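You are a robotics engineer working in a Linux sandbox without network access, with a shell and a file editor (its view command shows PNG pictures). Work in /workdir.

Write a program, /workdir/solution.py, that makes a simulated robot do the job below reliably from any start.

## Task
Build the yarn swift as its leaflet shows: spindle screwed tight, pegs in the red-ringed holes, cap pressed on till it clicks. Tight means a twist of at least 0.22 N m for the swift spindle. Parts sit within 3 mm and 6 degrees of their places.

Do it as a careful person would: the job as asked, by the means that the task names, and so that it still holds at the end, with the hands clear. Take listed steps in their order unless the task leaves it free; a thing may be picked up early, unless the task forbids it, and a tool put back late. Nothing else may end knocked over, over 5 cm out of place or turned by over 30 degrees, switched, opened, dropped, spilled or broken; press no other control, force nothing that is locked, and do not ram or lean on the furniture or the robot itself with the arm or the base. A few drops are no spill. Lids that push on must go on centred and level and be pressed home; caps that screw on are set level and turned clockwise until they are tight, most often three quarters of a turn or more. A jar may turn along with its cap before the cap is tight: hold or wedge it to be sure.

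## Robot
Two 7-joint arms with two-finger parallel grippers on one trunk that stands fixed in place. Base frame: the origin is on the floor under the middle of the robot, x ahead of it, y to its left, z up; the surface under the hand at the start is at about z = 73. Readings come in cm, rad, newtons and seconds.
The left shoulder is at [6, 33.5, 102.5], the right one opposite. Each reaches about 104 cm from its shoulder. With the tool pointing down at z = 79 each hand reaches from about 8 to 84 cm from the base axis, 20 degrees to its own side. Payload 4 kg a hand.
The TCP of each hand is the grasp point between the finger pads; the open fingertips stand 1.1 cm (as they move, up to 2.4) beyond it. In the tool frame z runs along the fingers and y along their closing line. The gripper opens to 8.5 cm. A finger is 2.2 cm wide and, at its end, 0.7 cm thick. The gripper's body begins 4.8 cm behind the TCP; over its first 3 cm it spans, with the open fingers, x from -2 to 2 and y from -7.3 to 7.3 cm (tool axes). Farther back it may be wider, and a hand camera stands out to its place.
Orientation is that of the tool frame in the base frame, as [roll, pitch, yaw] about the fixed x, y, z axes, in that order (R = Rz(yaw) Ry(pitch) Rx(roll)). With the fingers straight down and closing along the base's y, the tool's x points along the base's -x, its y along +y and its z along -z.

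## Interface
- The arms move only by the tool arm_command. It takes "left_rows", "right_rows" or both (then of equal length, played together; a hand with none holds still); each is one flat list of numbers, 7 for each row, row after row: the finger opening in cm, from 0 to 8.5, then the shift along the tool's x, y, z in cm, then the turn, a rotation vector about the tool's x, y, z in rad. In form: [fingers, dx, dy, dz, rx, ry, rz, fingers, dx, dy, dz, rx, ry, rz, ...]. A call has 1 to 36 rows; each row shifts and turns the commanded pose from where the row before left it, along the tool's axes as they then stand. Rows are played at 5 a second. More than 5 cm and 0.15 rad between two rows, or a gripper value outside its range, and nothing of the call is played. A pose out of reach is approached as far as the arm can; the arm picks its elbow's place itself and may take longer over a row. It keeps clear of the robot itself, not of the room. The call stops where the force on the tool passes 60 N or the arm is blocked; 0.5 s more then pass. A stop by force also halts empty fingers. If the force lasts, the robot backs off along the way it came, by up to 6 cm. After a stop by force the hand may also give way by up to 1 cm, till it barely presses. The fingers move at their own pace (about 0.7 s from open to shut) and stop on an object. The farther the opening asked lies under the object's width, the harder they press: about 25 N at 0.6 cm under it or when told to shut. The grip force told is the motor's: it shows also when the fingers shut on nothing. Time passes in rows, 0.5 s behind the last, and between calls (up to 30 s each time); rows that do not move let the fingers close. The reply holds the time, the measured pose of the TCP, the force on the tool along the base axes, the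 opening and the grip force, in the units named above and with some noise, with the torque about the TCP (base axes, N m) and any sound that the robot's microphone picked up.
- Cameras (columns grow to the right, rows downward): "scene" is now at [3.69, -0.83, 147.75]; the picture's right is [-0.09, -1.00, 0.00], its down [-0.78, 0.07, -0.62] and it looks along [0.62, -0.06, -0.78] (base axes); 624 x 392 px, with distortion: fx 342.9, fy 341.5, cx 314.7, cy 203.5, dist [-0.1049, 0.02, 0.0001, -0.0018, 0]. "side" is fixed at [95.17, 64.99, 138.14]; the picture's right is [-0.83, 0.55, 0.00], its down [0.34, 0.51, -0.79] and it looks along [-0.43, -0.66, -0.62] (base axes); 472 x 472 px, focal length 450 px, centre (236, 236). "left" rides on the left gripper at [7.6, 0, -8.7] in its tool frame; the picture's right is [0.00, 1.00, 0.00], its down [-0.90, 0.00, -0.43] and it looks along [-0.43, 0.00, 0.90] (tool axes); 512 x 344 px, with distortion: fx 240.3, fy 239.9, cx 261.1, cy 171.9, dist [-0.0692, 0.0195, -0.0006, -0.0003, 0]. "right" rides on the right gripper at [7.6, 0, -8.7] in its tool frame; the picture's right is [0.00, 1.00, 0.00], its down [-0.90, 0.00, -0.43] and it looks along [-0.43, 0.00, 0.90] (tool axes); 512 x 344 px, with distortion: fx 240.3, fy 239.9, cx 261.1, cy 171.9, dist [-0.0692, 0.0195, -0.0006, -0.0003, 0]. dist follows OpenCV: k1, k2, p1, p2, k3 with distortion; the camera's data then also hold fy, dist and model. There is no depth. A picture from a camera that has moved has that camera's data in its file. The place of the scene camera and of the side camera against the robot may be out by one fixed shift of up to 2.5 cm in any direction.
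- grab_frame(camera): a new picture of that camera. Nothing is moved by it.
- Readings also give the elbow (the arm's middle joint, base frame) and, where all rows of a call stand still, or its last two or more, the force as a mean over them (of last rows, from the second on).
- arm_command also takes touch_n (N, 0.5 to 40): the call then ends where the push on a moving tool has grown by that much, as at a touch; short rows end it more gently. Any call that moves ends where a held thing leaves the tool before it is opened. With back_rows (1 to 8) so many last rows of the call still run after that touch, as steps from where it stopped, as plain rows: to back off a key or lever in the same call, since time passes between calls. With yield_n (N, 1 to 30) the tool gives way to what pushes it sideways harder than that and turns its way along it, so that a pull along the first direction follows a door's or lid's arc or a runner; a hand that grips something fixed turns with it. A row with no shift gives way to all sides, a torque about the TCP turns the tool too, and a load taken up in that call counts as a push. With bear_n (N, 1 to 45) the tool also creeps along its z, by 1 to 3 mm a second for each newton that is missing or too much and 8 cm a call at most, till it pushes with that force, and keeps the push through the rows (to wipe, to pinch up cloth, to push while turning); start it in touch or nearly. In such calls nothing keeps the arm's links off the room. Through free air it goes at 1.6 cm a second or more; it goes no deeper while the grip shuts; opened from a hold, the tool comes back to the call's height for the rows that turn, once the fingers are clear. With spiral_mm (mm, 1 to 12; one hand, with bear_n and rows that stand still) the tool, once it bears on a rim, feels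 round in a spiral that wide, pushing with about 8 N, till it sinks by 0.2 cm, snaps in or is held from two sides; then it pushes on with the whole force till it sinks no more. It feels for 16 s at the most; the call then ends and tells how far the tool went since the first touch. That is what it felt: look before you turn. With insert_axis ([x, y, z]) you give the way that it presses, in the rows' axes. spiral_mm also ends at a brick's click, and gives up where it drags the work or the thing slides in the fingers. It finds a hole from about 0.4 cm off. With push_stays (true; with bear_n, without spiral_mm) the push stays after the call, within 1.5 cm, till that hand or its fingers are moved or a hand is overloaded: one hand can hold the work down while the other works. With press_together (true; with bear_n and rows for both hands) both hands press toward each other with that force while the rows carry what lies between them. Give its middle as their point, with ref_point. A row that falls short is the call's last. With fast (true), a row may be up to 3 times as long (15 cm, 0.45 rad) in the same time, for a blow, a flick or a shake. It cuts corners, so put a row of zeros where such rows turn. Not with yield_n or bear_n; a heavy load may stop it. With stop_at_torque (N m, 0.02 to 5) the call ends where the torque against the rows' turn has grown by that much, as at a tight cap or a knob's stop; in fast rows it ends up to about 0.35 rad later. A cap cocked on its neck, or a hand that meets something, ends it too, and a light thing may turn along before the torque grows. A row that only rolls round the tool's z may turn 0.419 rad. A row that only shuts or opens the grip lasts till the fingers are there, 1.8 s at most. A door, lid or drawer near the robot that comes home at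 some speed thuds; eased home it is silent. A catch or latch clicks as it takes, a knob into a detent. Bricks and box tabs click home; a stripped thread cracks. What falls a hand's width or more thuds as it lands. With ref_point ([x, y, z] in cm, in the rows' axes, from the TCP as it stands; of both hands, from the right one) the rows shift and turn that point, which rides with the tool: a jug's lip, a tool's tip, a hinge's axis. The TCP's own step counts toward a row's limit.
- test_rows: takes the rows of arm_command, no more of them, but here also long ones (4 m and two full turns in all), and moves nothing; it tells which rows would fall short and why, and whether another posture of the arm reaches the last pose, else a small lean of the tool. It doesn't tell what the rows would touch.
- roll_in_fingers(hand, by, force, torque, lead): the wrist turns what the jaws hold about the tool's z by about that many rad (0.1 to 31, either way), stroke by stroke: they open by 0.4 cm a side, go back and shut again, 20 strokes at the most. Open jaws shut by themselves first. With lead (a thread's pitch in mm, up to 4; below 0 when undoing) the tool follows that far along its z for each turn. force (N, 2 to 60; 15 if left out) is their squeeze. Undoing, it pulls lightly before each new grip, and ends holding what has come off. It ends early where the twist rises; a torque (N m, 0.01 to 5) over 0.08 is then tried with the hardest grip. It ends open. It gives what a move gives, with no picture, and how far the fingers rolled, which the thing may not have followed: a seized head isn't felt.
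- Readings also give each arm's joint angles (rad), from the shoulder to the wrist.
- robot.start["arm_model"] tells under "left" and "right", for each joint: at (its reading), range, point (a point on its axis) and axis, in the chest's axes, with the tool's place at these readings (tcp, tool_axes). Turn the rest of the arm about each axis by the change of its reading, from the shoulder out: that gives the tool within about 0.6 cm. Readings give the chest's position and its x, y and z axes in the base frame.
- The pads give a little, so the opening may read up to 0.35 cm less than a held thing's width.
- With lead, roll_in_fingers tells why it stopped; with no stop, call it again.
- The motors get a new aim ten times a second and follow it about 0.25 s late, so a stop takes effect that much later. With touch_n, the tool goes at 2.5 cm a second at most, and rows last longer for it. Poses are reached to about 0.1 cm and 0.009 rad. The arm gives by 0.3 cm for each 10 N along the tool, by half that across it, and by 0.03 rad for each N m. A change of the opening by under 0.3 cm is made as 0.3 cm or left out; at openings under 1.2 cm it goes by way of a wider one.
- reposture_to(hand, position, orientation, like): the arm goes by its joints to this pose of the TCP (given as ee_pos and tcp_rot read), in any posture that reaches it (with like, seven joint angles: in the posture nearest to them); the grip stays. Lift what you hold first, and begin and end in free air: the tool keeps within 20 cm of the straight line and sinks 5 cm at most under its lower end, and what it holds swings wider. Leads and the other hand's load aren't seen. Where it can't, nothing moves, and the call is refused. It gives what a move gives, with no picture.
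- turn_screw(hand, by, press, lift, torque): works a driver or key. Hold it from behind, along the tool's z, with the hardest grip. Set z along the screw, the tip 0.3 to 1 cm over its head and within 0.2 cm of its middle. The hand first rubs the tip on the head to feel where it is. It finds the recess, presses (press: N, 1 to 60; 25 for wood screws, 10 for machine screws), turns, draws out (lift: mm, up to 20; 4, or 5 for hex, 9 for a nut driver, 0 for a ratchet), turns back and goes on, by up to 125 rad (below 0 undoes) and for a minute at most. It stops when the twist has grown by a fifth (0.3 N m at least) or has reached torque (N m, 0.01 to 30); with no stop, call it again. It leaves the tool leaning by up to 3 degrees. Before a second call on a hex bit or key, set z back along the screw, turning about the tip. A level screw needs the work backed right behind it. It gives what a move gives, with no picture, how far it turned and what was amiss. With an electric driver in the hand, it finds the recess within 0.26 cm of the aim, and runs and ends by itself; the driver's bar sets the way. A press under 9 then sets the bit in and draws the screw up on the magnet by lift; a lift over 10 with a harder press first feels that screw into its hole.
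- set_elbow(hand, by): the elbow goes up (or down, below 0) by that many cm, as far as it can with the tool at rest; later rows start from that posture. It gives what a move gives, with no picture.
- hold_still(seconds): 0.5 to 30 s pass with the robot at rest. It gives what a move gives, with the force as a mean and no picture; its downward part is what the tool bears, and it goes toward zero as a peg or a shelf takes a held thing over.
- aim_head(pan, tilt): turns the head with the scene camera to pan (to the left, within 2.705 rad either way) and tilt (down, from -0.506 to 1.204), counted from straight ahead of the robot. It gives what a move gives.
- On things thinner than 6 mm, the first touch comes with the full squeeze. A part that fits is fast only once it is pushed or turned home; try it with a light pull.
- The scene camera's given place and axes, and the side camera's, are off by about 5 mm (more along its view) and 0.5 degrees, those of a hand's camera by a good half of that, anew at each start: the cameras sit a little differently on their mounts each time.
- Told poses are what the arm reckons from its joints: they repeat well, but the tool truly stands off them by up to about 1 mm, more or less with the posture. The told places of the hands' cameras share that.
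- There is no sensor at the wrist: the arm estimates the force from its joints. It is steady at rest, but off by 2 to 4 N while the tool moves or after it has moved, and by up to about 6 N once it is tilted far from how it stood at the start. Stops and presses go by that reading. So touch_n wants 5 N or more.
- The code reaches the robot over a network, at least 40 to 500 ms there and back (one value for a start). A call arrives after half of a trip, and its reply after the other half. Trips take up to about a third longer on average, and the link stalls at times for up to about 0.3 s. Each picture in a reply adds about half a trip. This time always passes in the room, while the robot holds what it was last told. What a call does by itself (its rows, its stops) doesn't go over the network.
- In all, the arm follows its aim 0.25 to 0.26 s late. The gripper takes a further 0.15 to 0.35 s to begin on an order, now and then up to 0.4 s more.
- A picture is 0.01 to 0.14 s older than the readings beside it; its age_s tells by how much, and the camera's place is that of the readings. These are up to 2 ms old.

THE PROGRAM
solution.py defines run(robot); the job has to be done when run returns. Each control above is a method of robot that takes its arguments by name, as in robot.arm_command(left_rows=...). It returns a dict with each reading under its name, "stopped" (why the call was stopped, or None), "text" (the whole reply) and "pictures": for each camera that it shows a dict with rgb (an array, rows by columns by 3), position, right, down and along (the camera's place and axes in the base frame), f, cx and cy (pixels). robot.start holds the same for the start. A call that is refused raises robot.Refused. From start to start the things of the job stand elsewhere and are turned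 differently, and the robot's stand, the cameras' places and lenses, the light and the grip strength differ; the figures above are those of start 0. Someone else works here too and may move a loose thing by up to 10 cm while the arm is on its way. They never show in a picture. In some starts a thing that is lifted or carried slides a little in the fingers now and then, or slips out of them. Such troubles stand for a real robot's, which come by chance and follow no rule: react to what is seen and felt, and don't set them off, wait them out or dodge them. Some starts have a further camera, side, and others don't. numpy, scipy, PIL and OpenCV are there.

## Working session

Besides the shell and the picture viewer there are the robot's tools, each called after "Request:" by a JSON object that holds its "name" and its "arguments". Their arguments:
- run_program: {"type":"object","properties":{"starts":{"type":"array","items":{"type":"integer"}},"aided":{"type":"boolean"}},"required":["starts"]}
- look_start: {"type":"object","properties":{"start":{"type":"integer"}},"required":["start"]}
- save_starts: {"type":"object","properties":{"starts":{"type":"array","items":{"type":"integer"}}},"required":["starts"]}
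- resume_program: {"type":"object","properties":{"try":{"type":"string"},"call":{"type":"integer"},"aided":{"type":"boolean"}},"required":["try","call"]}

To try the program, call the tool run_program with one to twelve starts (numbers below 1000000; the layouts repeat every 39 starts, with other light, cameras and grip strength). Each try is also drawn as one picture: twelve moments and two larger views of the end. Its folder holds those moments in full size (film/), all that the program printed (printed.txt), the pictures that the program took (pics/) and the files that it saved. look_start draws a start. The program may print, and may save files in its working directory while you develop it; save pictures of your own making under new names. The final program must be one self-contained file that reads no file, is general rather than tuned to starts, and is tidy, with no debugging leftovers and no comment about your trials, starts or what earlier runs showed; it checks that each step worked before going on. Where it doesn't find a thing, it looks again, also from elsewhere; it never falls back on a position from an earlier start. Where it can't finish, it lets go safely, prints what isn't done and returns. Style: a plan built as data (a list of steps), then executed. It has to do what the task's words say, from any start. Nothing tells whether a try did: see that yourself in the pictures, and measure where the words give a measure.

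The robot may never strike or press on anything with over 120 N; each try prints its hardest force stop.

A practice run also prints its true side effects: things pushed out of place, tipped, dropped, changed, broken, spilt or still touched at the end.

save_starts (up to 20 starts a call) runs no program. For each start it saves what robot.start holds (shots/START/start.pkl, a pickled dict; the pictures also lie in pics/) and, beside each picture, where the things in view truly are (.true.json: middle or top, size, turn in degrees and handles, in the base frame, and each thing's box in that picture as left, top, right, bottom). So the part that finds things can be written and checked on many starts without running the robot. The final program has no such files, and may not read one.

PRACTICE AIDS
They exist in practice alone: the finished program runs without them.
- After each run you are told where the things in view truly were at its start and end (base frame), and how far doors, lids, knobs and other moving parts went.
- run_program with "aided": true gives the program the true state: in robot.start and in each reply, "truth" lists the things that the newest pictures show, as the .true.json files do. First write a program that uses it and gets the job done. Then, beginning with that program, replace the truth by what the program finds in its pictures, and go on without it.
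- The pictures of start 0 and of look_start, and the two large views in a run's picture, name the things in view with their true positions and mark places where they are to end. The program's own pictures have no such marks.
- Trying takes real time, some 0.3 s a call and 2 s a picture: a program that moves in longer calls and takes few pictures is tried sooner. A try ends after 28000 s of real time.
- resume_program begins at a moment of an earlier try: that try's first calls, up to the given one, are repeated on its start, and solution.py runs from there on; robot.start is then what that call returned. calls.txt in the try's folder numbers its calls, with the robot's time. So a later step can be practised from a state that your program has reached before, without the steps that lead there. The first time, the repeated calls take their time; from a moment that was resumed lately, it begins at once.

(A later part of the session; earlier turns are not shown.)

```bash
cd /workdir && cat src/c_vision.py src/d_finding.py
```

```text
# ---------------------------------------------------------------- pictures

class View:
    """A hand camera's picture, freed of its distortion, and where it was taken."""

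    def __init__(self, picture, opening, mount):
        lens = np.array([[picture["f"], 0, picture["cx"]],
                         [0, picture.get("fy", picture["f"]), picture["cy"]], [0, 0, 1.0]])
        height, width = picture["rgb"].shape[:2]
        self.lens = lens + [[0, 0, 20], [0, 0, 12], [0, 0, 0]]
        u, v = cv2.initUndistortRectifyMap(lens, np.array(picture.get("dist", np.zeros(5)), float),
                                           None, self.lens, (width + 40, height + 24), cv2.CV_32FC1)
        self.image = cv2.remap(picture["rgb"].astype(np.float32), u, v, cv2.INTER_CUBIC,
                               borderMode=cv2.BORDER_REPLICATE)
        self.smooth = cv2.GaussianBlur(self.image, (0, 0), 0.6)
        self.inside = (u > 1) & (u < width - 2) & (v > 1) & (v < height - 2)
        told = shift(picture["position"])
        told[:3, :3] = Rotation.from_matrix(
            np.array([picture["right"], picture["down"], picture["along"]]).T).as_matrix()
        self.tool = told @ inverse(CAMERA)
        self.mount = mount
        self.opening = opening

    @property
    def camera(self):
        return self.tool @ self.mount

    def project(self, points, camera=None):
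        """Pixels and depths of points of the base frame."""
        local = carry(inverse(self.camera if camera is None else camera), points) @ self.lens.T
        return local[..., :2] / np.maximum(local[..., 2:], 0.5), local[..., 2]

    def hand(self):
        return [Thing("fingers", finger_shape(round(self.opening, 1)), self.tool)]

    def shadow(self, things, margin):
        """The pixels that the things cover, widened by a margin."""
        mask = np.zeros(self.inside.shape, np.uint8)
        for thing in things:
            for solid in thing.shape.solids:
                pixels, depth = self.project(carry(thing.pose, solid.corners))
                if (depth > 0.5).sum() > 2:
                    corners = pixels[depth > 0.5].clip(-4000, 4000).round().astype(np.int32)
                    cv2.fillConvexPoly(mask, cv2.convexHull(corners), 1)
        return cv2.dilate(mask, np.ones((2 * margin + 1,) * 2, np.uint8)) > 0


def sample(image, pixels):
    pixels = pixels.astype(np.float32)
    return cv2.remap(image, pixels[..., 0], pixels[..., 1], cv2.INTER_LINEAR)


# ---------------------------------------------------------------- fitting edges

Edges = namedtuple("Edges", "points normals weights pixels offsets strengths")


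def visible_edges(view, thing, blockers):
    """The thing's edge samples that show clearly in the view: points, pixels, normals, weights."""
    eye = place_of(view.camera)
    rows = thing.shape.contours(carry(inverse(thing.pose), eye))
    points = carry(thing.pose, rows[:, :3])
    pixels, depth = view.project(points)
    ahead, _ = view.project(carry(thing.pose, rows[:, :3] + 0.05 * rows[:, 3:6]))
    normals = unit(ahead - pixels)[:, ::-1] * [1, -1]
    keep = (depth > 3) & (length(ahead - pixels) > 0.012 * view.lens[0, 0] / np.maximum(depth, 1))
    keep &= sample(view.inside.astype(np.float32), pixels[None])[0] > 0.99
    keep[keep] = ~thing.hides(eye, points[keep], 0.06)
    for other in blockers:
        keep[keep] = ~other.hides(eye, points[keep], -0.12 if other.kind == "fingers" else 0.06)
    rows, points, pixels, normals = rows[keep], points[keep], pixels[keep], normals[keep]
    weights = rows[:, 6].copy()
    a, b = cKDTree(pixels).query_pairs(3.5, output_type="ndarray").T
    gap = np.abs(((pixels[a] - pixels[b]) * normals[a]).sum(1))
    crowded = (np.abs((normals[a] * normals[b]).sum(1)) > 0.97) & (gap > 0.6) & (gap < 2.6)
    weights[np.r_[a[crowded], b[crowded]]] *= 0.15
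    return rows[:, :3], pixels, normals, weights


def seek_edges(view, thing, blockers, reach):
    """Looks across each visible edge of the thing for the steps in the picture."""
    points, pixels, normals, weights = visible_edges(view, thing, blockers)
    if len(points) < 4:
        return None
    steps = np.arange(-reach - 1.5, reach + 1.6, 0.5)
    across = pixels[:, None] + steps[:, None] * normals[:, None]
    along = normals[:, None, ::-1] * [0.7, -0.7]
    colours = sum(sample(view.smooth, across + k * along) for k in (-1, 0, 1)) / 3
    slope = length(colours[:, 4:] - colours[:, :-4]) / 2
    before, peak, after = slope[:, :-2], slope[:, 1:-1], slope[:, 2:]
    bend = np.minimum(before - 2 * peak + after, -1e-6)
    offsets = steps[3:-3] + 0.25 * (before - after) / bend
    strength = np.where((peak > before) & (peak >= after), np.clip((peak - 2.5) / 10, 0, 1), 0)
    strength *= np.sqrt(peak / np.maximum(peak.max(1, keepdims=True), 1e-6))
    best = np.argsort(-strength, 1)[:, :3 + reach // 4]
    return Edges(points, normals, weights, pixels, np.take_along_axis(offsets, best, 1),
                 np.take_along_axis(strength, best, 1))


def match(edges, slid, slack):
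    """For samples slid along their normals: the miss to the likeliest step, and its support."""
    misses = edges.offsets - slid[..., None]
    support = edges.strengths / (1 + (misses / slack) ** 2) ** 2
    best = support.argmax(-1)[..., None]
    return np.take_along_axis(misses, best, -1)[..., 0], np.take_along_axis(support, best, -1)[..., 0]


# A sight is one thing in one view. Each of its links names an unknown twist, given in a
# frame, that moves the thing (sign 1) or the camera (sign -1).
Sight = namedtuple("Sight", "view thing blockers links")
Link = namedtuple("Link", "unknown frame sign")


def unknown(spreads, spread, frame, sign=1):
    """Adds an unknown twist with that prior spread to the list, and returns a link to it."""
    spreads.append(spread)
    return Link(len(spreads) - 1, frame, sign)


def group_links(spreads, things, spread, frame):
    """Links for things that move as one, but for the play of a bar in another's notch."""
    whole = unknown(spreads, spread, frame)
    return [[unknown(spreads, (0.02, 0.02, 0, 0, 0, 0.015), thing.pose), whole] if n and thing.kind in BARS else [whole]
            for n, thing in enumerate(things)]


def moved(sight, values):
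    """A sight's thing as it stands against its view, with the unknown twists applied."""
    pose = sight.thing.pose
    for link in sight.links:
        motion = twist(values[link.unknown])
        pose = link.frame @ (motion if link.sign > 0 else inverse(motion)) @ inverse(link.frame) @ pose
    return sight.thing.at(pose)


def sliding(sight, edges, values):
    """How far the twists have slid each sample along its normal, and how fast they do so."""
    view = sight.view
    points = carry(moved(sight, values).pose, edges.points)
    pixels, depth = view.project(points)
    rate = edges.normals @ view.lens[:2]
    rate[:, 2] -= (edges.normals * pixels).sum(1)
    rate = rate / depth[:, None] @ view.camera[:3, :3].T
    jacobian = np.zeros((len(points), len(values), 6))
    for link in sight.links:
        parts = rate, np.cross(points - place_of(link.frame), rate)
        jacobian[:, link.unknown] = link.sign * np.hstack([part @ link.frame[:3, :3] for part in parts])
    return ((pixels - edges.pixels) * edges.normals).sum(1), jacobian.reshape(len(points), -1)


def scan(sights, spreads, reach):
    """Of many twists drawn within the spreads, those under which most edge is borne out."""
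    spreads, random = np.array(spreads, float), np.random.default_rng(0)
    best, found = np.zeros_like(spreads), []
    for sight in sights:
        edges = seek_edges(sight.view, sight.thing, sight.blockers, reach)
        if edges is not None:
            found.append((edges, sliding(sight, edges, best)[1]))
    for scale, slack in ((1.0, 3.5), (0.4, 2.5), (0.15, 2.0)):
        trials = best + scale * spreads * random.normal(size=(400,) + spreads.shape)
        trials[0] = best
        total = -0.3 * ((trials / np.maximum(spreads, 1e-6)) ** 2).sum((1, 2))
        for edges, jacobian in found:
            total += match(edges, trials.reshape(400, -1) @ jacobian.T, slack)[1] @ edges.weights
        best = trials[total.argmax()]
    return best


def adjust(sights, spreads, reaches):
    """Finds the twists, with the given prior spreads, that lay the edges on the pictures.

    Edges are sought within each of the reaches in turn, in pixels. Returns the twists,
    and for each sight the amount of edge that is borne out and the amount that should show.
    """
    prior = 1 / np.maximum(np.ravel(spreads), 1e-5) ** 2
    values = np.zeros((len(spreads), 6))
    for reach in reaches:
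        if reach > 6:
            values = scan(sights, spreads, reach)
            continue
        found = [seek_edges(s.view, moved(s, values), s.blockers, reach) for s in sights]
        for slack in (reach * 0.6, reach * 0.45, reach * 0.3):
            normal, pull = np.diag(prior), -prior * values.ravel()
            for sight, edges in zip(sights, found):
                if edges is not None:
                    slid, jacobian = sliding(sight, edges, values)
                    miss, support = match(edges, slid, slack)
                    weighted = jacobian.T * (support * edges.weights / max(slack, 1.0))
                    normal += weighted @ jacobian
                    pull += weighted @ miss
            values += np.linalg.solve(normal, pull).reshape(-1, 6)
    scores = np.zeros((len(sights), 2))
    for score, sight, edges in zip(scores, sights, found):
        if edges is not None:
            support = match(edges, sliding(sight, edges, values)[0], 1.5)[1]
            score[:] = support @ edges.weights, edges.weights.sum()
    return values, scores


# ---------------------------------------------------------------- finding things by colour

# Mean and spread of log(red / green), log(blue / green) and log(green), against the board's.
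TINTS = {
    "board": ((0, 0, -0.1), (0.08, 0.08, 0.6)),
    "foot": ((0.46, -0.29, 0.2), (0.07, 0.07, 0.25)),
    "cross bar": ((0.67, -0.23, -0.05), (0.08, 0.1, 0.25)),
    "dark arm": ((0.47, -0.01, -0.25), (0.08, 0.08, 0.3)),
    "pale arm": ((0.3, -0.09, 0.48), (0.1, 0.07, 0.16)),
    "washer": ((0.2, 0.15, 0.62), (0.08, 0.08, 0.22)),
    "spindle": ((0.5, -0.08, -0.45), (0.09, 0.1, 0.45)),
    "peg": ((0.71, -0.32, -0.35), (0.09, 0.11, 0.4)),
    "cap": ((1.13, 0.09, -0.5), (0.18, 0.12, 0.45)),
}
# Length, width and height of the patch of its colour that a lying part shows from above.
PATCHES = {
    "foot": (20, 3.4, 2.0), "cross bar": (20, 3.4, 2.0), "dark arm": (39, 3.0, 1.6),
    "pale arm": (39, 3.0, 1.6), "washer": (3.4, 3.4, 0.8), "spindle": (3.4, 3.4, 2.1),
    "peg": (8.0, 1.4, 0.9), "cap": (2.4, 2.4, 1.3),
}
MAP_STEP = 0.5
MAP = np.stack(np.meshgrid(np.arange(5, 115, MAP_STEP), np.arange(-80, 80, MAP_STEP), indexing="ij"), -1)


def likeness(view, kind):
    """For each pixel, how like the colour of that kind of thing it is, from 0 to 1."""
    red, green, blue = np.moveaxis(np.log(np.maximum(view.smooth, 0) + 8), -1, 0)
    tints = np.stack([red - green, blue - green, green], -1)
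    board = (tints[..., 0] < -0.04) & (tints[..., 1] < -0.05) & (view.smooth[..., 1] > 35)
    if board.mean() < 0.02:
        return np.zeros_like(red)
    mean, spread = np.float32(TINTS[kind])
    return np.exp(-0.5 * (((tints - np.median(tints[board], 0) - mean) / spread) ** 2).sum(-1))


def colour_at(points, kind, views, covers):
    """How like the kind's colour the points look, and how well they are seen."""
    total, weight = np.zeros((2,) + points.shape[:-1], np.float32)
    for view in views:
        pixels, depth = view.project(points)
        free = view.inside & ~view.shadow(view.hand() + covers, 2)
        seen = sample(free.astype(np.float32), pixels) * (depth > 3) * (30 / np.maximum(depth, 15)) ** 2
        total += seen * sample(likeness(view, kind), pixels)
        weight += seen
    return total / np.maximum(weight, 1e-6), np.minimum(weight * 5, 1)


def patches(kind, size, height, yaws, views, covers, count=2):
    """The places (x, y, yaw) where a rectangle of the kind's colour shows best."""
    like, seen = colour_at(np.dstack([MAP, np.full(MAP.shape[:2], height)]), kind, views, covers)
    like = like * seen + 0.2 * (1 - seen)
    half = np.array(size) / 2
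    span = np.arange(-int(length(half + 3) / MAP_STEP), int(length(half + 3) / MAP_STEP) + 1) * MAP_STEP
    x, y = np.meshgrid(span, span, indexing="ij")
    scores = []
    for yaw in yaws:
        c, s = np.cos(yaw), np.sin(yaw)
        out = np.maximum(np.abs(c * x + s * y) - half[0], np.abs(c * y - s * x) - half[1])
        inner, rim = np.clip(0.5 - out / MAP_STEP, 0, 1), (out > 0.9) & (out < 2.4)
        scores.append(cv2.filter2D(like, -1, inner / inner.sum() - 0.7 * rim / rim.sum()))
    best, turns, found = np.max(scores, 0), np.argmax(scores, 0), []
    while len(found) < count and best.max() > (0.15 if not found else 0.7 * found[0][0]):
        cell = np.unravel_index(best.argmax(), best.shape)
        found.append((best[cell], (*MAP[cell], yaws[turns[cell]])))
        best[length(MAP - MAP[cell]) < 3] = 0
    return [place for _, place in found]


def lying(kind, x, y, z, yaw):
    """The pose of a turned part on its side, with the middle of its body over x, y."""
    radius, middle = BODIES[kind]
    return flat(x, y, z + radius, yaw) @ turn(Y * np.pi / 2) @ shift(-Z * middle)


def ways_to_rest(kind, x, y, z, yaw):
    """The poses in which a part may rest, given where its colour shows."""
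    upright = flat(x, y, z, yaw)
    if kind in BARS:
        return [upright]
    if kind == "washer":
        return [upright, shift(Z * POST_HEIGHT) @ upright]
    if kind == "peg":
        return [lying(kind, x, y, z, yaw + a) for a in (0, np.pi)]
    on_side = [lying(kind, x, y, z, a) for a in np.arange(0, 360, 20) * DEG]
    if kind == "spindle":
        return on_side + [shift(Z * 2.0) @ upright]
    return on_side + [upright, upright @ shift(Z * CAP_HEIGHT) @ turn(X * np.pi)]


def middle_of(thing):
    return carry(thing.pose, (thing.shape.low + thing.shape.high) / 2)


def refit(things, views, others, spread, reaches):
    """The one motion that fits the things to the views, and the share and amount of edge that bear it out."""
    frame, spreads = shift(middle_of(things[0])), []
    linked = list(zip(things, group_links(spreads, things, spread, frame)))
    sights = [Sight(view, thing, view.hand() + others + [t for t in things if t is not thing], links)
              for view in views for thing, links in linked]
    values, scores = adjust(sights, spreads, reaches)
    amount, expected = scores.sum(0)
    return frame @ twist(values[0]) @ inverse(frame), amount / max(expected, 1.0), amount


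def best_fit(candidates, views, others):
    """The candidate whose edges the views bear out best, fitted to them; None if none is."""
    def fitted(thing, reaches):
        motion, share, amount = refit([thing], views, others, (0.6, 0.6, 0, 0, 0, 0.15), reaches)
        return thing.at(motion @ thing.pose), share, amount

    def ranked(things, reaches):
        return sorted((fitted(thing, reaches) for thing in things), key=lambda fit: -fit[2] * fit[1] ** 2)

    if len(candidates) > 4:
        candidates = [fit[0] for fit in ranked(candidates, (5,))[:4]]
    fits = ranked(candidates, (12, 4, 3, 2))
    return fits[0][0] if fits and fits[0][1] > 0.3 and fits[0][2] > 15 else None


def on_board(board, points, margin=0.0):
    local = carry(inverse(board.pose), points)
    return (np.abs(local[..., :2]) < BOARD_HALF - margin).all(-1)


def find_board(views, top):
    """The green board, as the rectangle of its size that holds the most green."""
    like, seen = colour_at(np.dstack([MAP, np.full(MAP.shape[:2], top)]), "board", views, [])
    green = cv2.morphologyEx((like * seen > 0.4).astype(np.uint8), cv2.MORPH_OPEN, np.ones((3, 3)))
    if green.sum() * MAP_STEP ** 2 < 1500:
        return None
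    places = patches("board", 2 * BOARD_HALF, top, np.arange(-15, 16, 1.5) * DEG, views, [], 1)
    candidates = [Thing("board", SHAPES["board"], flat(x, y, top, yaw)) for x, y, yaw in places]
    return best_fit(candidates, views, [])


def find(kind, views, board, others, lift=0.0):
    """A part of that kind, that high over the board, that is none of the others; or None."""
    top = board.pose[2, 3] + lift
    span, width, height = PATCHES[kind]
    yaws = np.arange(0, 180, 120 / span if span > width else 180) * DEG
    poses = []
    for x, y, yaw in patches(kind, (span, width), top + height, yaws, views, others):
        z = top if on_board(board, [x, y, top]) else top - BOARD_THICKNESS
        poses += ways_to_rest(kind, x, y, z, yaw)
    if kind == "peg":
        sockets = [board.pose @ shift([x, y, SOCKET_HEIGHT]) for x, y in PEG_SOCKETS]
        for pose in sockets:
            shaft = carry(pose, np.outer(np.arange(1, 7.5, 0.5), Z))[None]
            like, seen = colour_at(shaft, kind, views, [t for t in others if t.kind != "peg"])
            if (like * seen).mean() > 0.3 and all(t.distance(shaft[0]).min() > 0 for t in others):
                return best_fit([Thing(kind, SHAPES[kind], pose)], views, others + [board])
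    return best_fit([Thing(kind, SHAPES[kind], pose) for pose in poses], views, others + [board])


def rough_mount(views):
    """Where the camera sits on the hand, by the open finger pads in its views."""
    sights = [Sight(view, Thing("pads", OPEN_PADS, view.tool), [], [Link(0, view.camera, -1)])
              for view in views]
    values, _ = adjust(sights, [(0.3, 0.3, 0.4, 0, 0, 0.005)], (20, 4, 3, 2))
    return views[0].mount @ twist(values[0])


def calibrate(views_by_hand, bars, others):
    """How each camera sits on its hand, from the bars and the open finger pads in its views.

    Returns the mounts, and the height by which the bars truly lie above where they were found.
    """
    spreads = [(0.15,) * 3 + (0.006,) * 3] * 2 + [(0, 0, 0.15, 0, 0, 0)]
    spreads += [(1, 1, 0.02, 0.001, 0.001, 0.05)] * len(bars)
    sights = []
    for hand, views in enumerate(views_by_hand):
        for view in views:
            mount = Link(hand, view.camera, -1)
            links = [Link(2, np.eye(4), 1), Link(len(spreads), view.tool, -1), mount]
            spreads.append((0.04,) * 3 + (0.001,) * 3)
            sights.append(Sight(view, Thing("pads", OPEN_PADS, view.tool), [], [mount]))
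            for n, thing in enumerate(bars):
                blockers = view.hand() + others + [b for b in bars if b is not thing]
                sights.append(Sight(view, thing, blockers, [Link(3 + n, thing.pose, 1)] + links))
    values, _ = adjust(sights, spreads, (5, 4, 3, 2, 2))
    return [views[0].mount @ twist(value) for views, value in zip(views_by_hand, values)], values[2, 2]
```

```bash
cd /workdir && cat src/e_arm.py src/f_planning.py
```

```text
# ---------------------------------------------------------------- arms

ROW_SHIFT, ROW_TURN, CALL_ROWS = 4.5, 0.14, 36
EASY_POSTURE = np.array([0.1, 0.65, -0.6, 1.5, 0.35, 1.1, 2.0])
DOWN = np.diag([-1.0, 1, -1, 1])


def pointing(place, yaw, lean=0.0, lean_to=0.0):
    """A tool pose with the fingers down, their tips leaned towards the direction lean_to."""
    axis = np.array([np.sin(lean_to), -np.cos(lean_to), 0])
    return shift(place) @ turn(axis * lean) @ turn(Z * yaw) @ DOWN


def sweep(start, goal, about_tool=False, long_way=False, step=ROW_SHIFT):
    """Evenly spaced poses after start up to goal, turning about the vertical or the tool."""
    change = goal[:3, :3] @ start[:3, :3].T
    axis = start[:3, 2] if about_tool else Z
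    swung = change @ axis
    swing = unit(np.cross(axis, swung)) * np.arccos(np.clip(axis @ swung, -1, 1))
    spin = rotation_vector(turn(-swing)[:3, :3] @ change) @ axis
    if long_way:
        spin -= np.copysign(2 * np.pi, spin)
    if not about_tool:
        swing = turn(-Z * spin)[:3, :3] @ swing
    way = place_of(goal) - place_of(start)
    count = int(max(length(way) / step, np.hypot(spin, length(swing)) / ROW_TURN)) + 1
    poses = []
    for part in np.arange(1, count + 1) / count:
        turns = turn(swing * part), turn(axis * spin * part)
        pose = (turns[0] @ turns[1] if about_tool else turns[1] @ turns[0]) @ start
        pose[:3, 3] = place_of(start) + way * part
        poses.append(pose)
    return poses


class Chain:
    """An arm's joints, to tell beforehand what it can reach. Works on batches of postures."""

    def __init__(self, model, chest):
        self.at = np.array(model["at"])
        self.low, self.high = np.array(model["range"]).T
        self.points = carry(chest, model["point"])
        self.axes = unit(np.array(model["axis"]) @ chest[:3, :3].T)
        tool = shift(model["tcp"])
        tool[:3, :3] = Rotation.from_matrix(np.transpose(model["tool_axes"])).as_matrix()
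        self.tool = chest @ tool
        self.shoulder = self.points[1]

    def forward(self, joints):
        """The tool's poses, and the joints' points and axes."""
        pose = np.tile(np.eye(4), (len(joints), 1, 1))
        step, points, axes = pose.copy(), [], []
        for point, axis, angles in zip(self.points, self.axes, (joints - self.at).T):
            points.append(pose[:, :3, :3] @ point + pose[:, :3, 3])
            axes.append(pose[:, :3, :3] @ axis)
            cross = np.cross(np.eye(3), axis)
            step[:, :3, :3] = (np.eye(3) + np.sin(angles)[:, None, None] * cross
                               + (1 - np.cos(angles))[:, None, None] * (cross @ cross))
            step[:, :3, 3] = point - step[:, :3, :3] @ point
            pose = pose @ step
        return pose @ self.tool, np.stack(points, 1), np.stack(axes, 1)

    def approach(self, joints, goals, rounds, ease):
        """Postures that reach the goals, drawn towards the easy one, and by how much they miss."""
        for _ in range(rounds):
            tool, points, axes = self.forward(joints)
            error = np.c_[(goals - tool)[:, :3, 3] / 30,
                          rotation_vector(goals[:, :3, :3] @ tool[:, :3, :3].transpose(0, 2, 1))]
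            miss = length(error) * 30
            error /= np.maximum(length(error) / 0.7, 1)[:, None]
            rates = np.concatenate([np.cross(axes, tool[:, None, :3, 3] - points) / 30, axes], 2)
            drift = ease * (EASY_POSTURE - joints) * [0, 0, 1, 0, 0, 0, 0]
            error -= (drift[:, None] @ rates)[:, 0]
            gains = np.linalg.solve(rates.transpose(0, 2, 1) @ rates + 1e-3 * np.eye(6), error[..., None])
            joints = joints + drift + (rates @ gains)[..., 0]
            joints[:, 3] = np.maximum(joints[:, 3], 0.12)
        return joints, miss

    def strain(self, joints, miss):
        """A cost that grows as a posture nears the ends of its joints, and is infinite beyond."""
        room = np.minimum(joints - self.low, self.high - joints)
        cost = (np.maximum(1 - room / [0.4, 0.3, 0.4, 0.5, 0.4, 0.35, 0.6], 0) ** 2).sum(1) * 4
        return np.where((miss < 0.1) & (room > 0.1).all(1), cost, np.inf)

    def solve(self, goals):
        """Easy postures for the goals, and their strain."""
        goals = np.asarray(goals)
        joints = np.tile(EASY_POSTURE, (len(goals), 1))
        rolled = np.linalg.solve(self.forward(joints[:1])[0], goals)
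        joints[:, 6] += np.arctan2(rolled[:, 1, 0] - rolled[:, 0, 1], rolled[:, 0, 0] + rolled[:, 1, 1])
        joints, _ = self.approach(joints, goals, 7, 0.5)
        joints, miss = self.approach(joints, goals, 4, 0.0)
        joints[:, 6] = wrap(joints[:, 6])
        return joints, self.strain(joints, miss)

    def can_follow(self, joints, poses):
        """Whether the arm gets along the poses from that posture, without winding up its wrist."""
        joints = joints[None]
        for pose in poses[::2] + poses[-1:]:
            joints, miss = self.approach(joints, pose[None], 3, 0.1)
            beyond = np.maximum(self.low - joints, joints - self.high)[0]
            if miss[0] > 1.0 or (beyond > [0, 0, 0, 0, 0, 0.05, 0.3]).any():
                return False
        return True


class Arm:
    """One arm with its hand: what it was told, what it reads, and what it holds."""

    def __init__(self, robot, side):
        self.robot, self.side = robot, side
        self.sign = 1 if side == "left" else -1
        chest = shift(robot.start["chest position"])
        chest[:3, :3] = np.transpose(robot.start["chest axes"])
        self.chain = Chain(robot.start["arm_model"][side], chest)
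        self.mount = CAMERA
        self.held = self.held_name = self.destination = None
        self.take_in(robot.start, True)
        self.opening = min(self.width, FULL_OPENING)

    def take_in(self, reply, anew):
        """Keeps a reply's readings; anew says that the arm now aims where it stands."""
        def read(name):
            return np.array(reply[f"{self.side}_{name}"], float)

        self.pose = shift(read("ee_pos"))
        self.pose[:3, :3] = Rotation.from_euler("xyz", read("tcp_rot")).as_matrix()
        self.joints, self.width = read("joint angles"), float(read("width"))
        self.force, self.moment = read("wrist_force"), read("moment")
        self.stopped, self.text = reply["stopped"], reply["text"]
        if anew or self.stopped:
            self.aim = self.pose

    def call(self, control, **arguments):
        """One of the robot's controls that moves the hand by itself."""
        self.take_in(getattr(self.robot, control)(hand=self.side, **arguments), True)

    def rows_through(self, poses):
        rows = []
        for pose in poses:
            step = inverse(self.aim) @ pose
            rows += [self.opening, *place_of(step), *rotation_vector(step)]
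            self.aim = pose
        return [float(number) for number in rows]

    def fell_short(self):
        off = inverse(self.aim) @ self.pose
        if length(place_of(off)) > 1.0 or length(rotation_vector(off)) > 0.08:
            self.aim = self.pose
            return True
        return bool(self.stopped)

    def go(self, goal, step=ROW_SHIFT, **options):
        """A straight move that comes to rest."""
        return play({self: sweep(self.aim, goal, step=step) + [goal]}, **options)

    def fingers(self, opening):
        self.opening = float(np.clip(opening, 0, FULL_OPENING))
        play({self: [self.aim]})

    def look(self):
        picture = self.robot.grab_frame(camera=self.side)["pictures"][self.side]
        return View(picture, self.width, self.mount)

    def body(self):
        """The hand as it stands, and what it holds."""
        things = [Thing("fingers", finger_shape(round(self.width, 1)), self.pose),
                  Thing("palm", PALM, self.pose)]
        return things + ([self.held.at(self.pose @ self.held.pose)] if self.held else [])


def play(moves, **options):
    """Moves each arm through its poses, one to a row. Tells whether they got to the last."""
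    count = max(map(len, moves.values()))
    moves = {arm: poses + poses[-1:] * (count - len(poses)) for arm, poses in moves.items()}
    for first in range(0, count, CALL_ROWS):
        rows = {f"{arm.side}_rows": arm.rows_through(poses[first:first + CALL_ROWS])
                for arm, poses in moves.items()}
        reply = next(iter(moves)).robot.arm_command(**rows, **options)
        for arm in moves:
            arm.take_in(reply, "bear_n" in options)
        if any([arm.fell_short() for arm in moves]):
            return False
    return True


def fly(moves):
    """Plays a long move, after which the arms aim anew from where they have got to."""
    arrived = play(moves)
    for arm in moves:
        arm.aim = arm.pose
    return arrived


# ---------------------------------------------------------------- room to move

class Relief:
    """How high things stand over each spot, to keep hands and loads clear of them."""

    STEP, CORNER, SIZE = 0.2, np.array([0.0, -90.0]), (650, 900)

    def __init__(self, things, floor):
        self.widened = {}
        self.ground = np.full(self.SIZE, floor, np.float32)
        self.top = np.zeros(self.SIZE, np.float32)
        for thing in things:
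            if thing.kind == "board":
                corners = self.cells(carry(thing.pose, BOARD_CORNERS * 1.01))
                cv2.fillConvexPoly(self.ground, corners[:, ::-1].astype(np.int32), float(thing.pose[2, 3]))
            for solid in thing.shape.solids:
                self.add(solid, thing.pose)

    def add(self, solid, pose):
        corners = carry(pose, solid.corners)
        cells = self.cells(corners)
        low, high = cells.min(0), cells.max(0) + 1
        covered = np.zeros(high - low, np.uint8)
        cv2.fillConvexPoly(covered, cv2.convexHull((cells - low)[:, ::-1].astype(np.int32)), 1)
        spots = lattice(*map(range, low, high)) * self.STEP + self.CORNER
        planes = solid.planes @ inverse(pose)
        planes = planes[planes[:, 2] > 0.2]
        height = (-(spots @ planes[:, :2].T + planes[:, 3]) / planes[:, 2]).min(1, initial=corners[:, 2].max())
        patch = self.top[low[0]:high[0], low[1]:high[1]]
        np.maximum(patch, covered * height.reshape(covered.shape), out=patch)

    def cells(self, points):
        cells = np.round((points[..., :2] - self.CORNER) / self.STEP).astype(int)
        return cells.clip(0, np.subtract(self.SIZE, 1))

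    def clear(self, points, margin):
        """Whether the points, all of each set, keep that margin from things and stay off the floor."""
        if margin not in self.widened:
            disc = cv2.getStructuringElement(cv2.MORPH_ELLIPSE, (2 * round(margin / self.STEP) + 1,) * 2)
            self.widened[margin] = np.maximum(cv2.dilate(self.top, disc) + margin / 2, self.ground + 0.04)
        cells = self.cells(points)
        return (points[..., 2] > self.widened[margin][cells[..., 0], cells[..., 1]]).all(-1)

    def crowding(self, poses, opening):
        """A cost for how near the hand comes to things in these poses; infinite if it touches."""
        fingers = carry_each(poses, finger_shape(round(opening, 1)).skin())
        palm = carry_each(poses, PALM.skin(1.6))
        cost = np.where(self.clear(fingers, 0.2) & self.clear(palm - 0.4 * Z, 1.0), 0.0, np.inf)
        return cost + 1.0 * ~self.clear(fingers, 0.6) + 0.7 * ~self.clear(palm - 1.2 * Z, 2.4)


def hand_points(arm, opening):
    """Points on the hand and its load, in the tool's frame."""
    points = [finger_shape(round(opening, 1)).skin(), PALM.skin(1.6)]
    return np.vstack(points + ([carry(arm.held.pose, arm.held.shape.skin())] if arm.held else []))


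def limbs(chain, joints):
    """Points along the middle of the upper arm and the forearm, for each posture."""
    points = chain.forward(joints)[1]
    parts = np.linspace(0, 1, 7)[:, None]
    return np.concatenate([points[:, None, a] * (1 - parts) + points[:, None, b] * parts
                           for a, b in ((1, 3), (3, 5))], 1)


def apart(poses, points, other, margin):
    """For each pose, whether these points of a hand keep that margin from the other arm."""
    skin = [carry(thing.pose, thing.shape.skin(1.6)) for thing in other.body()]
    placed = carry_each(np.asarray(poses), points)
    near = cKDTree(np.vstack(skin)).query(placed, distance_upper_bound=margin)[0]
    core = cKDTree(limbs(other.chain, other.joints[None])[0]).query(placed, distance_upper_bound=margin + 5)[0]
    return np.isinf(near).all(1) & np.isinf(core).all(1)


def route(arm, goal, relief, other):
    """Poses that take the hand up, over things and down to the goal; None if there are none."""
    points = hand_points(arm, max(arm.opening, arm.width))
    start, ends = arm.aim, (arm.aim[2, 3], goal[2, 3])
    ways = [(False, False), (True, False), (True, True), (False, True)]
    for over in (0, 2, 4, 6, 9, 12, 16, 20, 25, 30):
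        height = min(ends) + over
        up, down = raised(start, max(height - ends[0], 0)), raised(goal, max(height - ends[1], 0))
        for about_tool, long_way in ways:
            across = sweep(up, down, about_tool, long_way)
            checked = np.array([up] + sweep(up, down, about_tool, long_way, 1.5))
            if not relief.clear(carry_each(checked, points) - 0.6 * Z, 1.6).all():
                continue
            rise = sweep(start, up, step=2.5) + [up] if up[2, 3] > ends[0] else []
            sink = [down] + sweep(down, goal, step=2.5) if down[2, 3] > ends[1] else []
            poses = rise + across + sink
            if arm.chain.can_follow(arm.joints, poses) and apart(poses, points[::3], other, 2.5).all():
                return poses + [goal]
    return None


# ---------------------------------------------------------------- grips

Grip = namedtuple("Grip", "pose cost")
Transfer = namedtuple("Transfer", "cost arm hold opening goal")
WIDTHS = {"foot": 3.4, "cross bar": 3.4, "dark arm": 3.0, "pale arm": 3.0,
          "washer": 4.0, "spindle": 4.2, "peg": 1.8, "cap": 2.6}
# For turned parts: the height that is gripped, and how far the fingertips may pass it.
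HOLDS = {"washer": (0.2, (0.5, 0.1)), "spindle": (2.0, (1.0,)),
         "peg": (6.4, (1.4, 0.6, 0.0)), "cap": (1.35, (1.0, 0.6, 0.2))}
HOVER, PLAY, SQUEEZE = 5.0, (2.2, 1.0), 0.8


@lru_cache(None)
def grips(kind):
    """The tool's poses on a part, all with the fingers closing along the part's y."""
    def grip(point, tilt, beyond, cost):
        back = shift(Z * (beyond - fingertip(WIDTHS[kind])))
        return Grip(shift(point) @ turn(Y * tilt * DEG) @ DOWN @ back, cost)

    if kind in BARS:
        return [grip([along, 0, 0.2 + 1.1 * abs(np.sin(tilt * DEG))], tilt, 0, cost + (tilt / 30) ** 2)
                for along, cost in ((3.4, 0), (4.4, 0.8), (-3.4, 2.5), (-4.4, 3.3), (6.5, 4))
                for tilt in range(-30, 31, 10)]
    height, passes = HOLDS[kind]
    tilts = (-10, 0, 10, 20, 180) if kind == "washer" else np.arange(-180, 180, 11.25)
    return [grip(Z * height, tilt, beyond, n) for n, beyond in enumerate(passes) for tilt in tilts]


def likenesses(kind, pose):
    """The poses in which a part fills the same place as in this one."""
    if kind in BARS:
        return np.array([pose, pose @ turn(Z * np.pi)])
    if abs(pose[2, 2]) < 0.95:
        pose = pose @ turn(Z * np.arctan2(pose[2, 1], pose[2, 0]))
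    return np.array([pose @ turn(Z * angle) for angle in np.arange(0, 360, 15) * DEG])


def hand_costs(arm, tools, relief, opening, hover):
    """What it costs to have the tool in each pose and that far above it, and the wrist's angle."""
    costs, wrists = np.full(len(tools), np.inf), np.zeros(len(tools))
    lean = np.arccos(np.clip(-tools[:, 2, 2], -1, 1))
    fit = np.flatnonzero((lean < 62 * DEG) & (np.abs(tools[:, 2, 1]) < 0.27))
    if len(fit):
        joints, strain = arm.chain.solve(tools[fit])
        strain = (strain + arm.chain.solve(raised(tools[fit], hover))[1]) / 2
        wrists[fit] = joints[:, 6]
        fit, strain = fit[np.isfinite(strain)], strain[np.isfinite(strain)]
    if len(fit):
        costs[fit] = (strain + relief.crowding(tools[fit], opening) + (lean[fit] / (35 * DEG)) ** 2
                      + 12 * np.abs(tools[fit, 2, 1]))
    return costs, wrists


def transfers(kind, start, goals, arms, relief, goal_relief, entry=0.0):
    """For each goal, the cheapest way to take the part from the start and set it there."""
    on_part = np.array([grip.pose for grip in grips(kind)])
    grip_costs = np.array([grip.cost for grip in grips(kind)])
    starts = likenesses(kind, start)
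    if kind in BARS:
        edge = shift(Z * 0.8)
        starts = np.array([raised(pose, abs(lean) * 2.6) @ edge @ turn(X * lean) @ inverse(edge)
                           for pose in starts for lean in (0, 0.12, -0.12, 0.24, -0.24)])
    ends = np.array([likenesses(kind, goal) for goal in goals])
    picks = starts[None] @ on_part[:, None]
    best = [Transfer(np.inf, None, None, None, None)] * len(goals)
    for arm in arms:
        tries = [hand_costs(arm, picks.reshape(-1, 4, 4), relief, WIDTHS[kind] + gap, HOVER) for gap in PLAY]
        pick_costs = np.array([costs + n for n, (costs, _) in enumerate(tries)]).reshape(2, *picks.shape[:2])
        pick_wrists = tries[0][1].reshape(picks.shape[:2])
        for g in np.flatnonzero(np.isfinite(pick_costs).any((0, 2))):
            costs, wrists = hand_costs(arm, ends.reshape(-1, 4, 4) @ on_part[g], goal_relief,
                                       WIDTHS[kind] + PLAY[1], entry + 2)
            costs, wrists = costs.reshape(ends.shape[:2]), wrists.reshape(ends.shape[:2])
            total = (grip_costs[g] + pick_costs[:, g].min(0)[:, None] + costs[:, None]
                     + 0.15 * np.abs(wrists[:, None] - pick_wrists[g][:, None])
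                     + 0.05 * np.abs(pick_wrists[g] - arm.joints[6])[:, None])
            for n, table in enumerate(total):
                s, e = np.unravel_index(table.argmin(), table.shape)
                if table[s, e] < best[n].cost:
                    hold = inverse(start) @ starts[s], on_part[g]
                    opening = WIDTHS[kind] + PLAY[pick_costs[:, g, s].argmin()]
                    best[n] = Transfer(table[s, e], arm, hold, opening, ends[n, e])
    return best


# ---------------------------------------------------------------- places to look from

def viewpoints(mount, target, leans, distances):
    """Tool poses from which the hand's camera has the target in the upper middle of its picture."""
    poses = []
    for lean, distance, side, up in lattice(np.multiply(leans, DEG), distances, (-1, 1), (0.05, 0.35)):
        camera = turn(Y * lean) @ shift(Z * distance) @ turn(X * np.pi) @ turn(Z * side * np.pi / 2) @ turn(X * -up)
        poses.append(camera @ inverse(mount))
    bearings = np.array([shift(target) @ turn(Z * angle) for angle in np.arange(0, 360, 15) * DEG])
    return (bearings[:, None] @ np.array(poses)).reshape(-1, 4, 4)


def ranked_viewpoints(arm, other, target, relief, blockers, leans, distances, across=None):
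    """Reachable, unhindered viewpoints of the target, best first.

    With across, a direction, those that look at right angles to it are preferred.
    """
    tools = viewpoints(arm.mount, target, leans, distances)
    tools = np.vstack([tools[tools[:, 2, 2] < -0.55], arm.aim[None]])
    joints, costs = arm.chain.solve(tools)
    costs += relief.crowding(raised(tools, -2.0), FULL_OPENING)
    costs += 0.02 * length((tools - arm.aim)[:, :3, 3]) + 0.1 * np.abs(joints[:, 6] - arm.joints[6])
    cameras = tools @ arm.mount
    sights = target - cameras[:, :3, 3]
    costs[((unit(sights) * cameras[:, :3, 2]).sum(1) < 0.92) | (length(sights) > max(distances) + 1)] = np.inf
    costs += 0.08 * length(sights)
    if across is not None:
        costs += 3 * (unit(sights) @ unit(across)) ** 2 + 2 * (unit(sights[:, :2]) @ unit(across[:2])) ** 2
    gaps = length(limbs(arm.chain, joints)[:, :, None] - limbs(other.chain, other.joints[None])).min((1, 2))
    costs += np.where(gaps < 14, np.inf, np.maximum(22 - gaps, 0) * 0.2)
    around = target + np.vstack([circle(1.0, 0.3, 6), Z * 1.5])
    for n in np.argsort(costs)[:np.isfinite(costs).sum()]:
        if (apart(tools[n:n + 1], hand_points(arm, FULL_OPENING), other, 3.5)[0]
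                and not any(thing.hides(place_of(cameras[n]), around).any() for thing in blockers)):
            yield tools[n]
```

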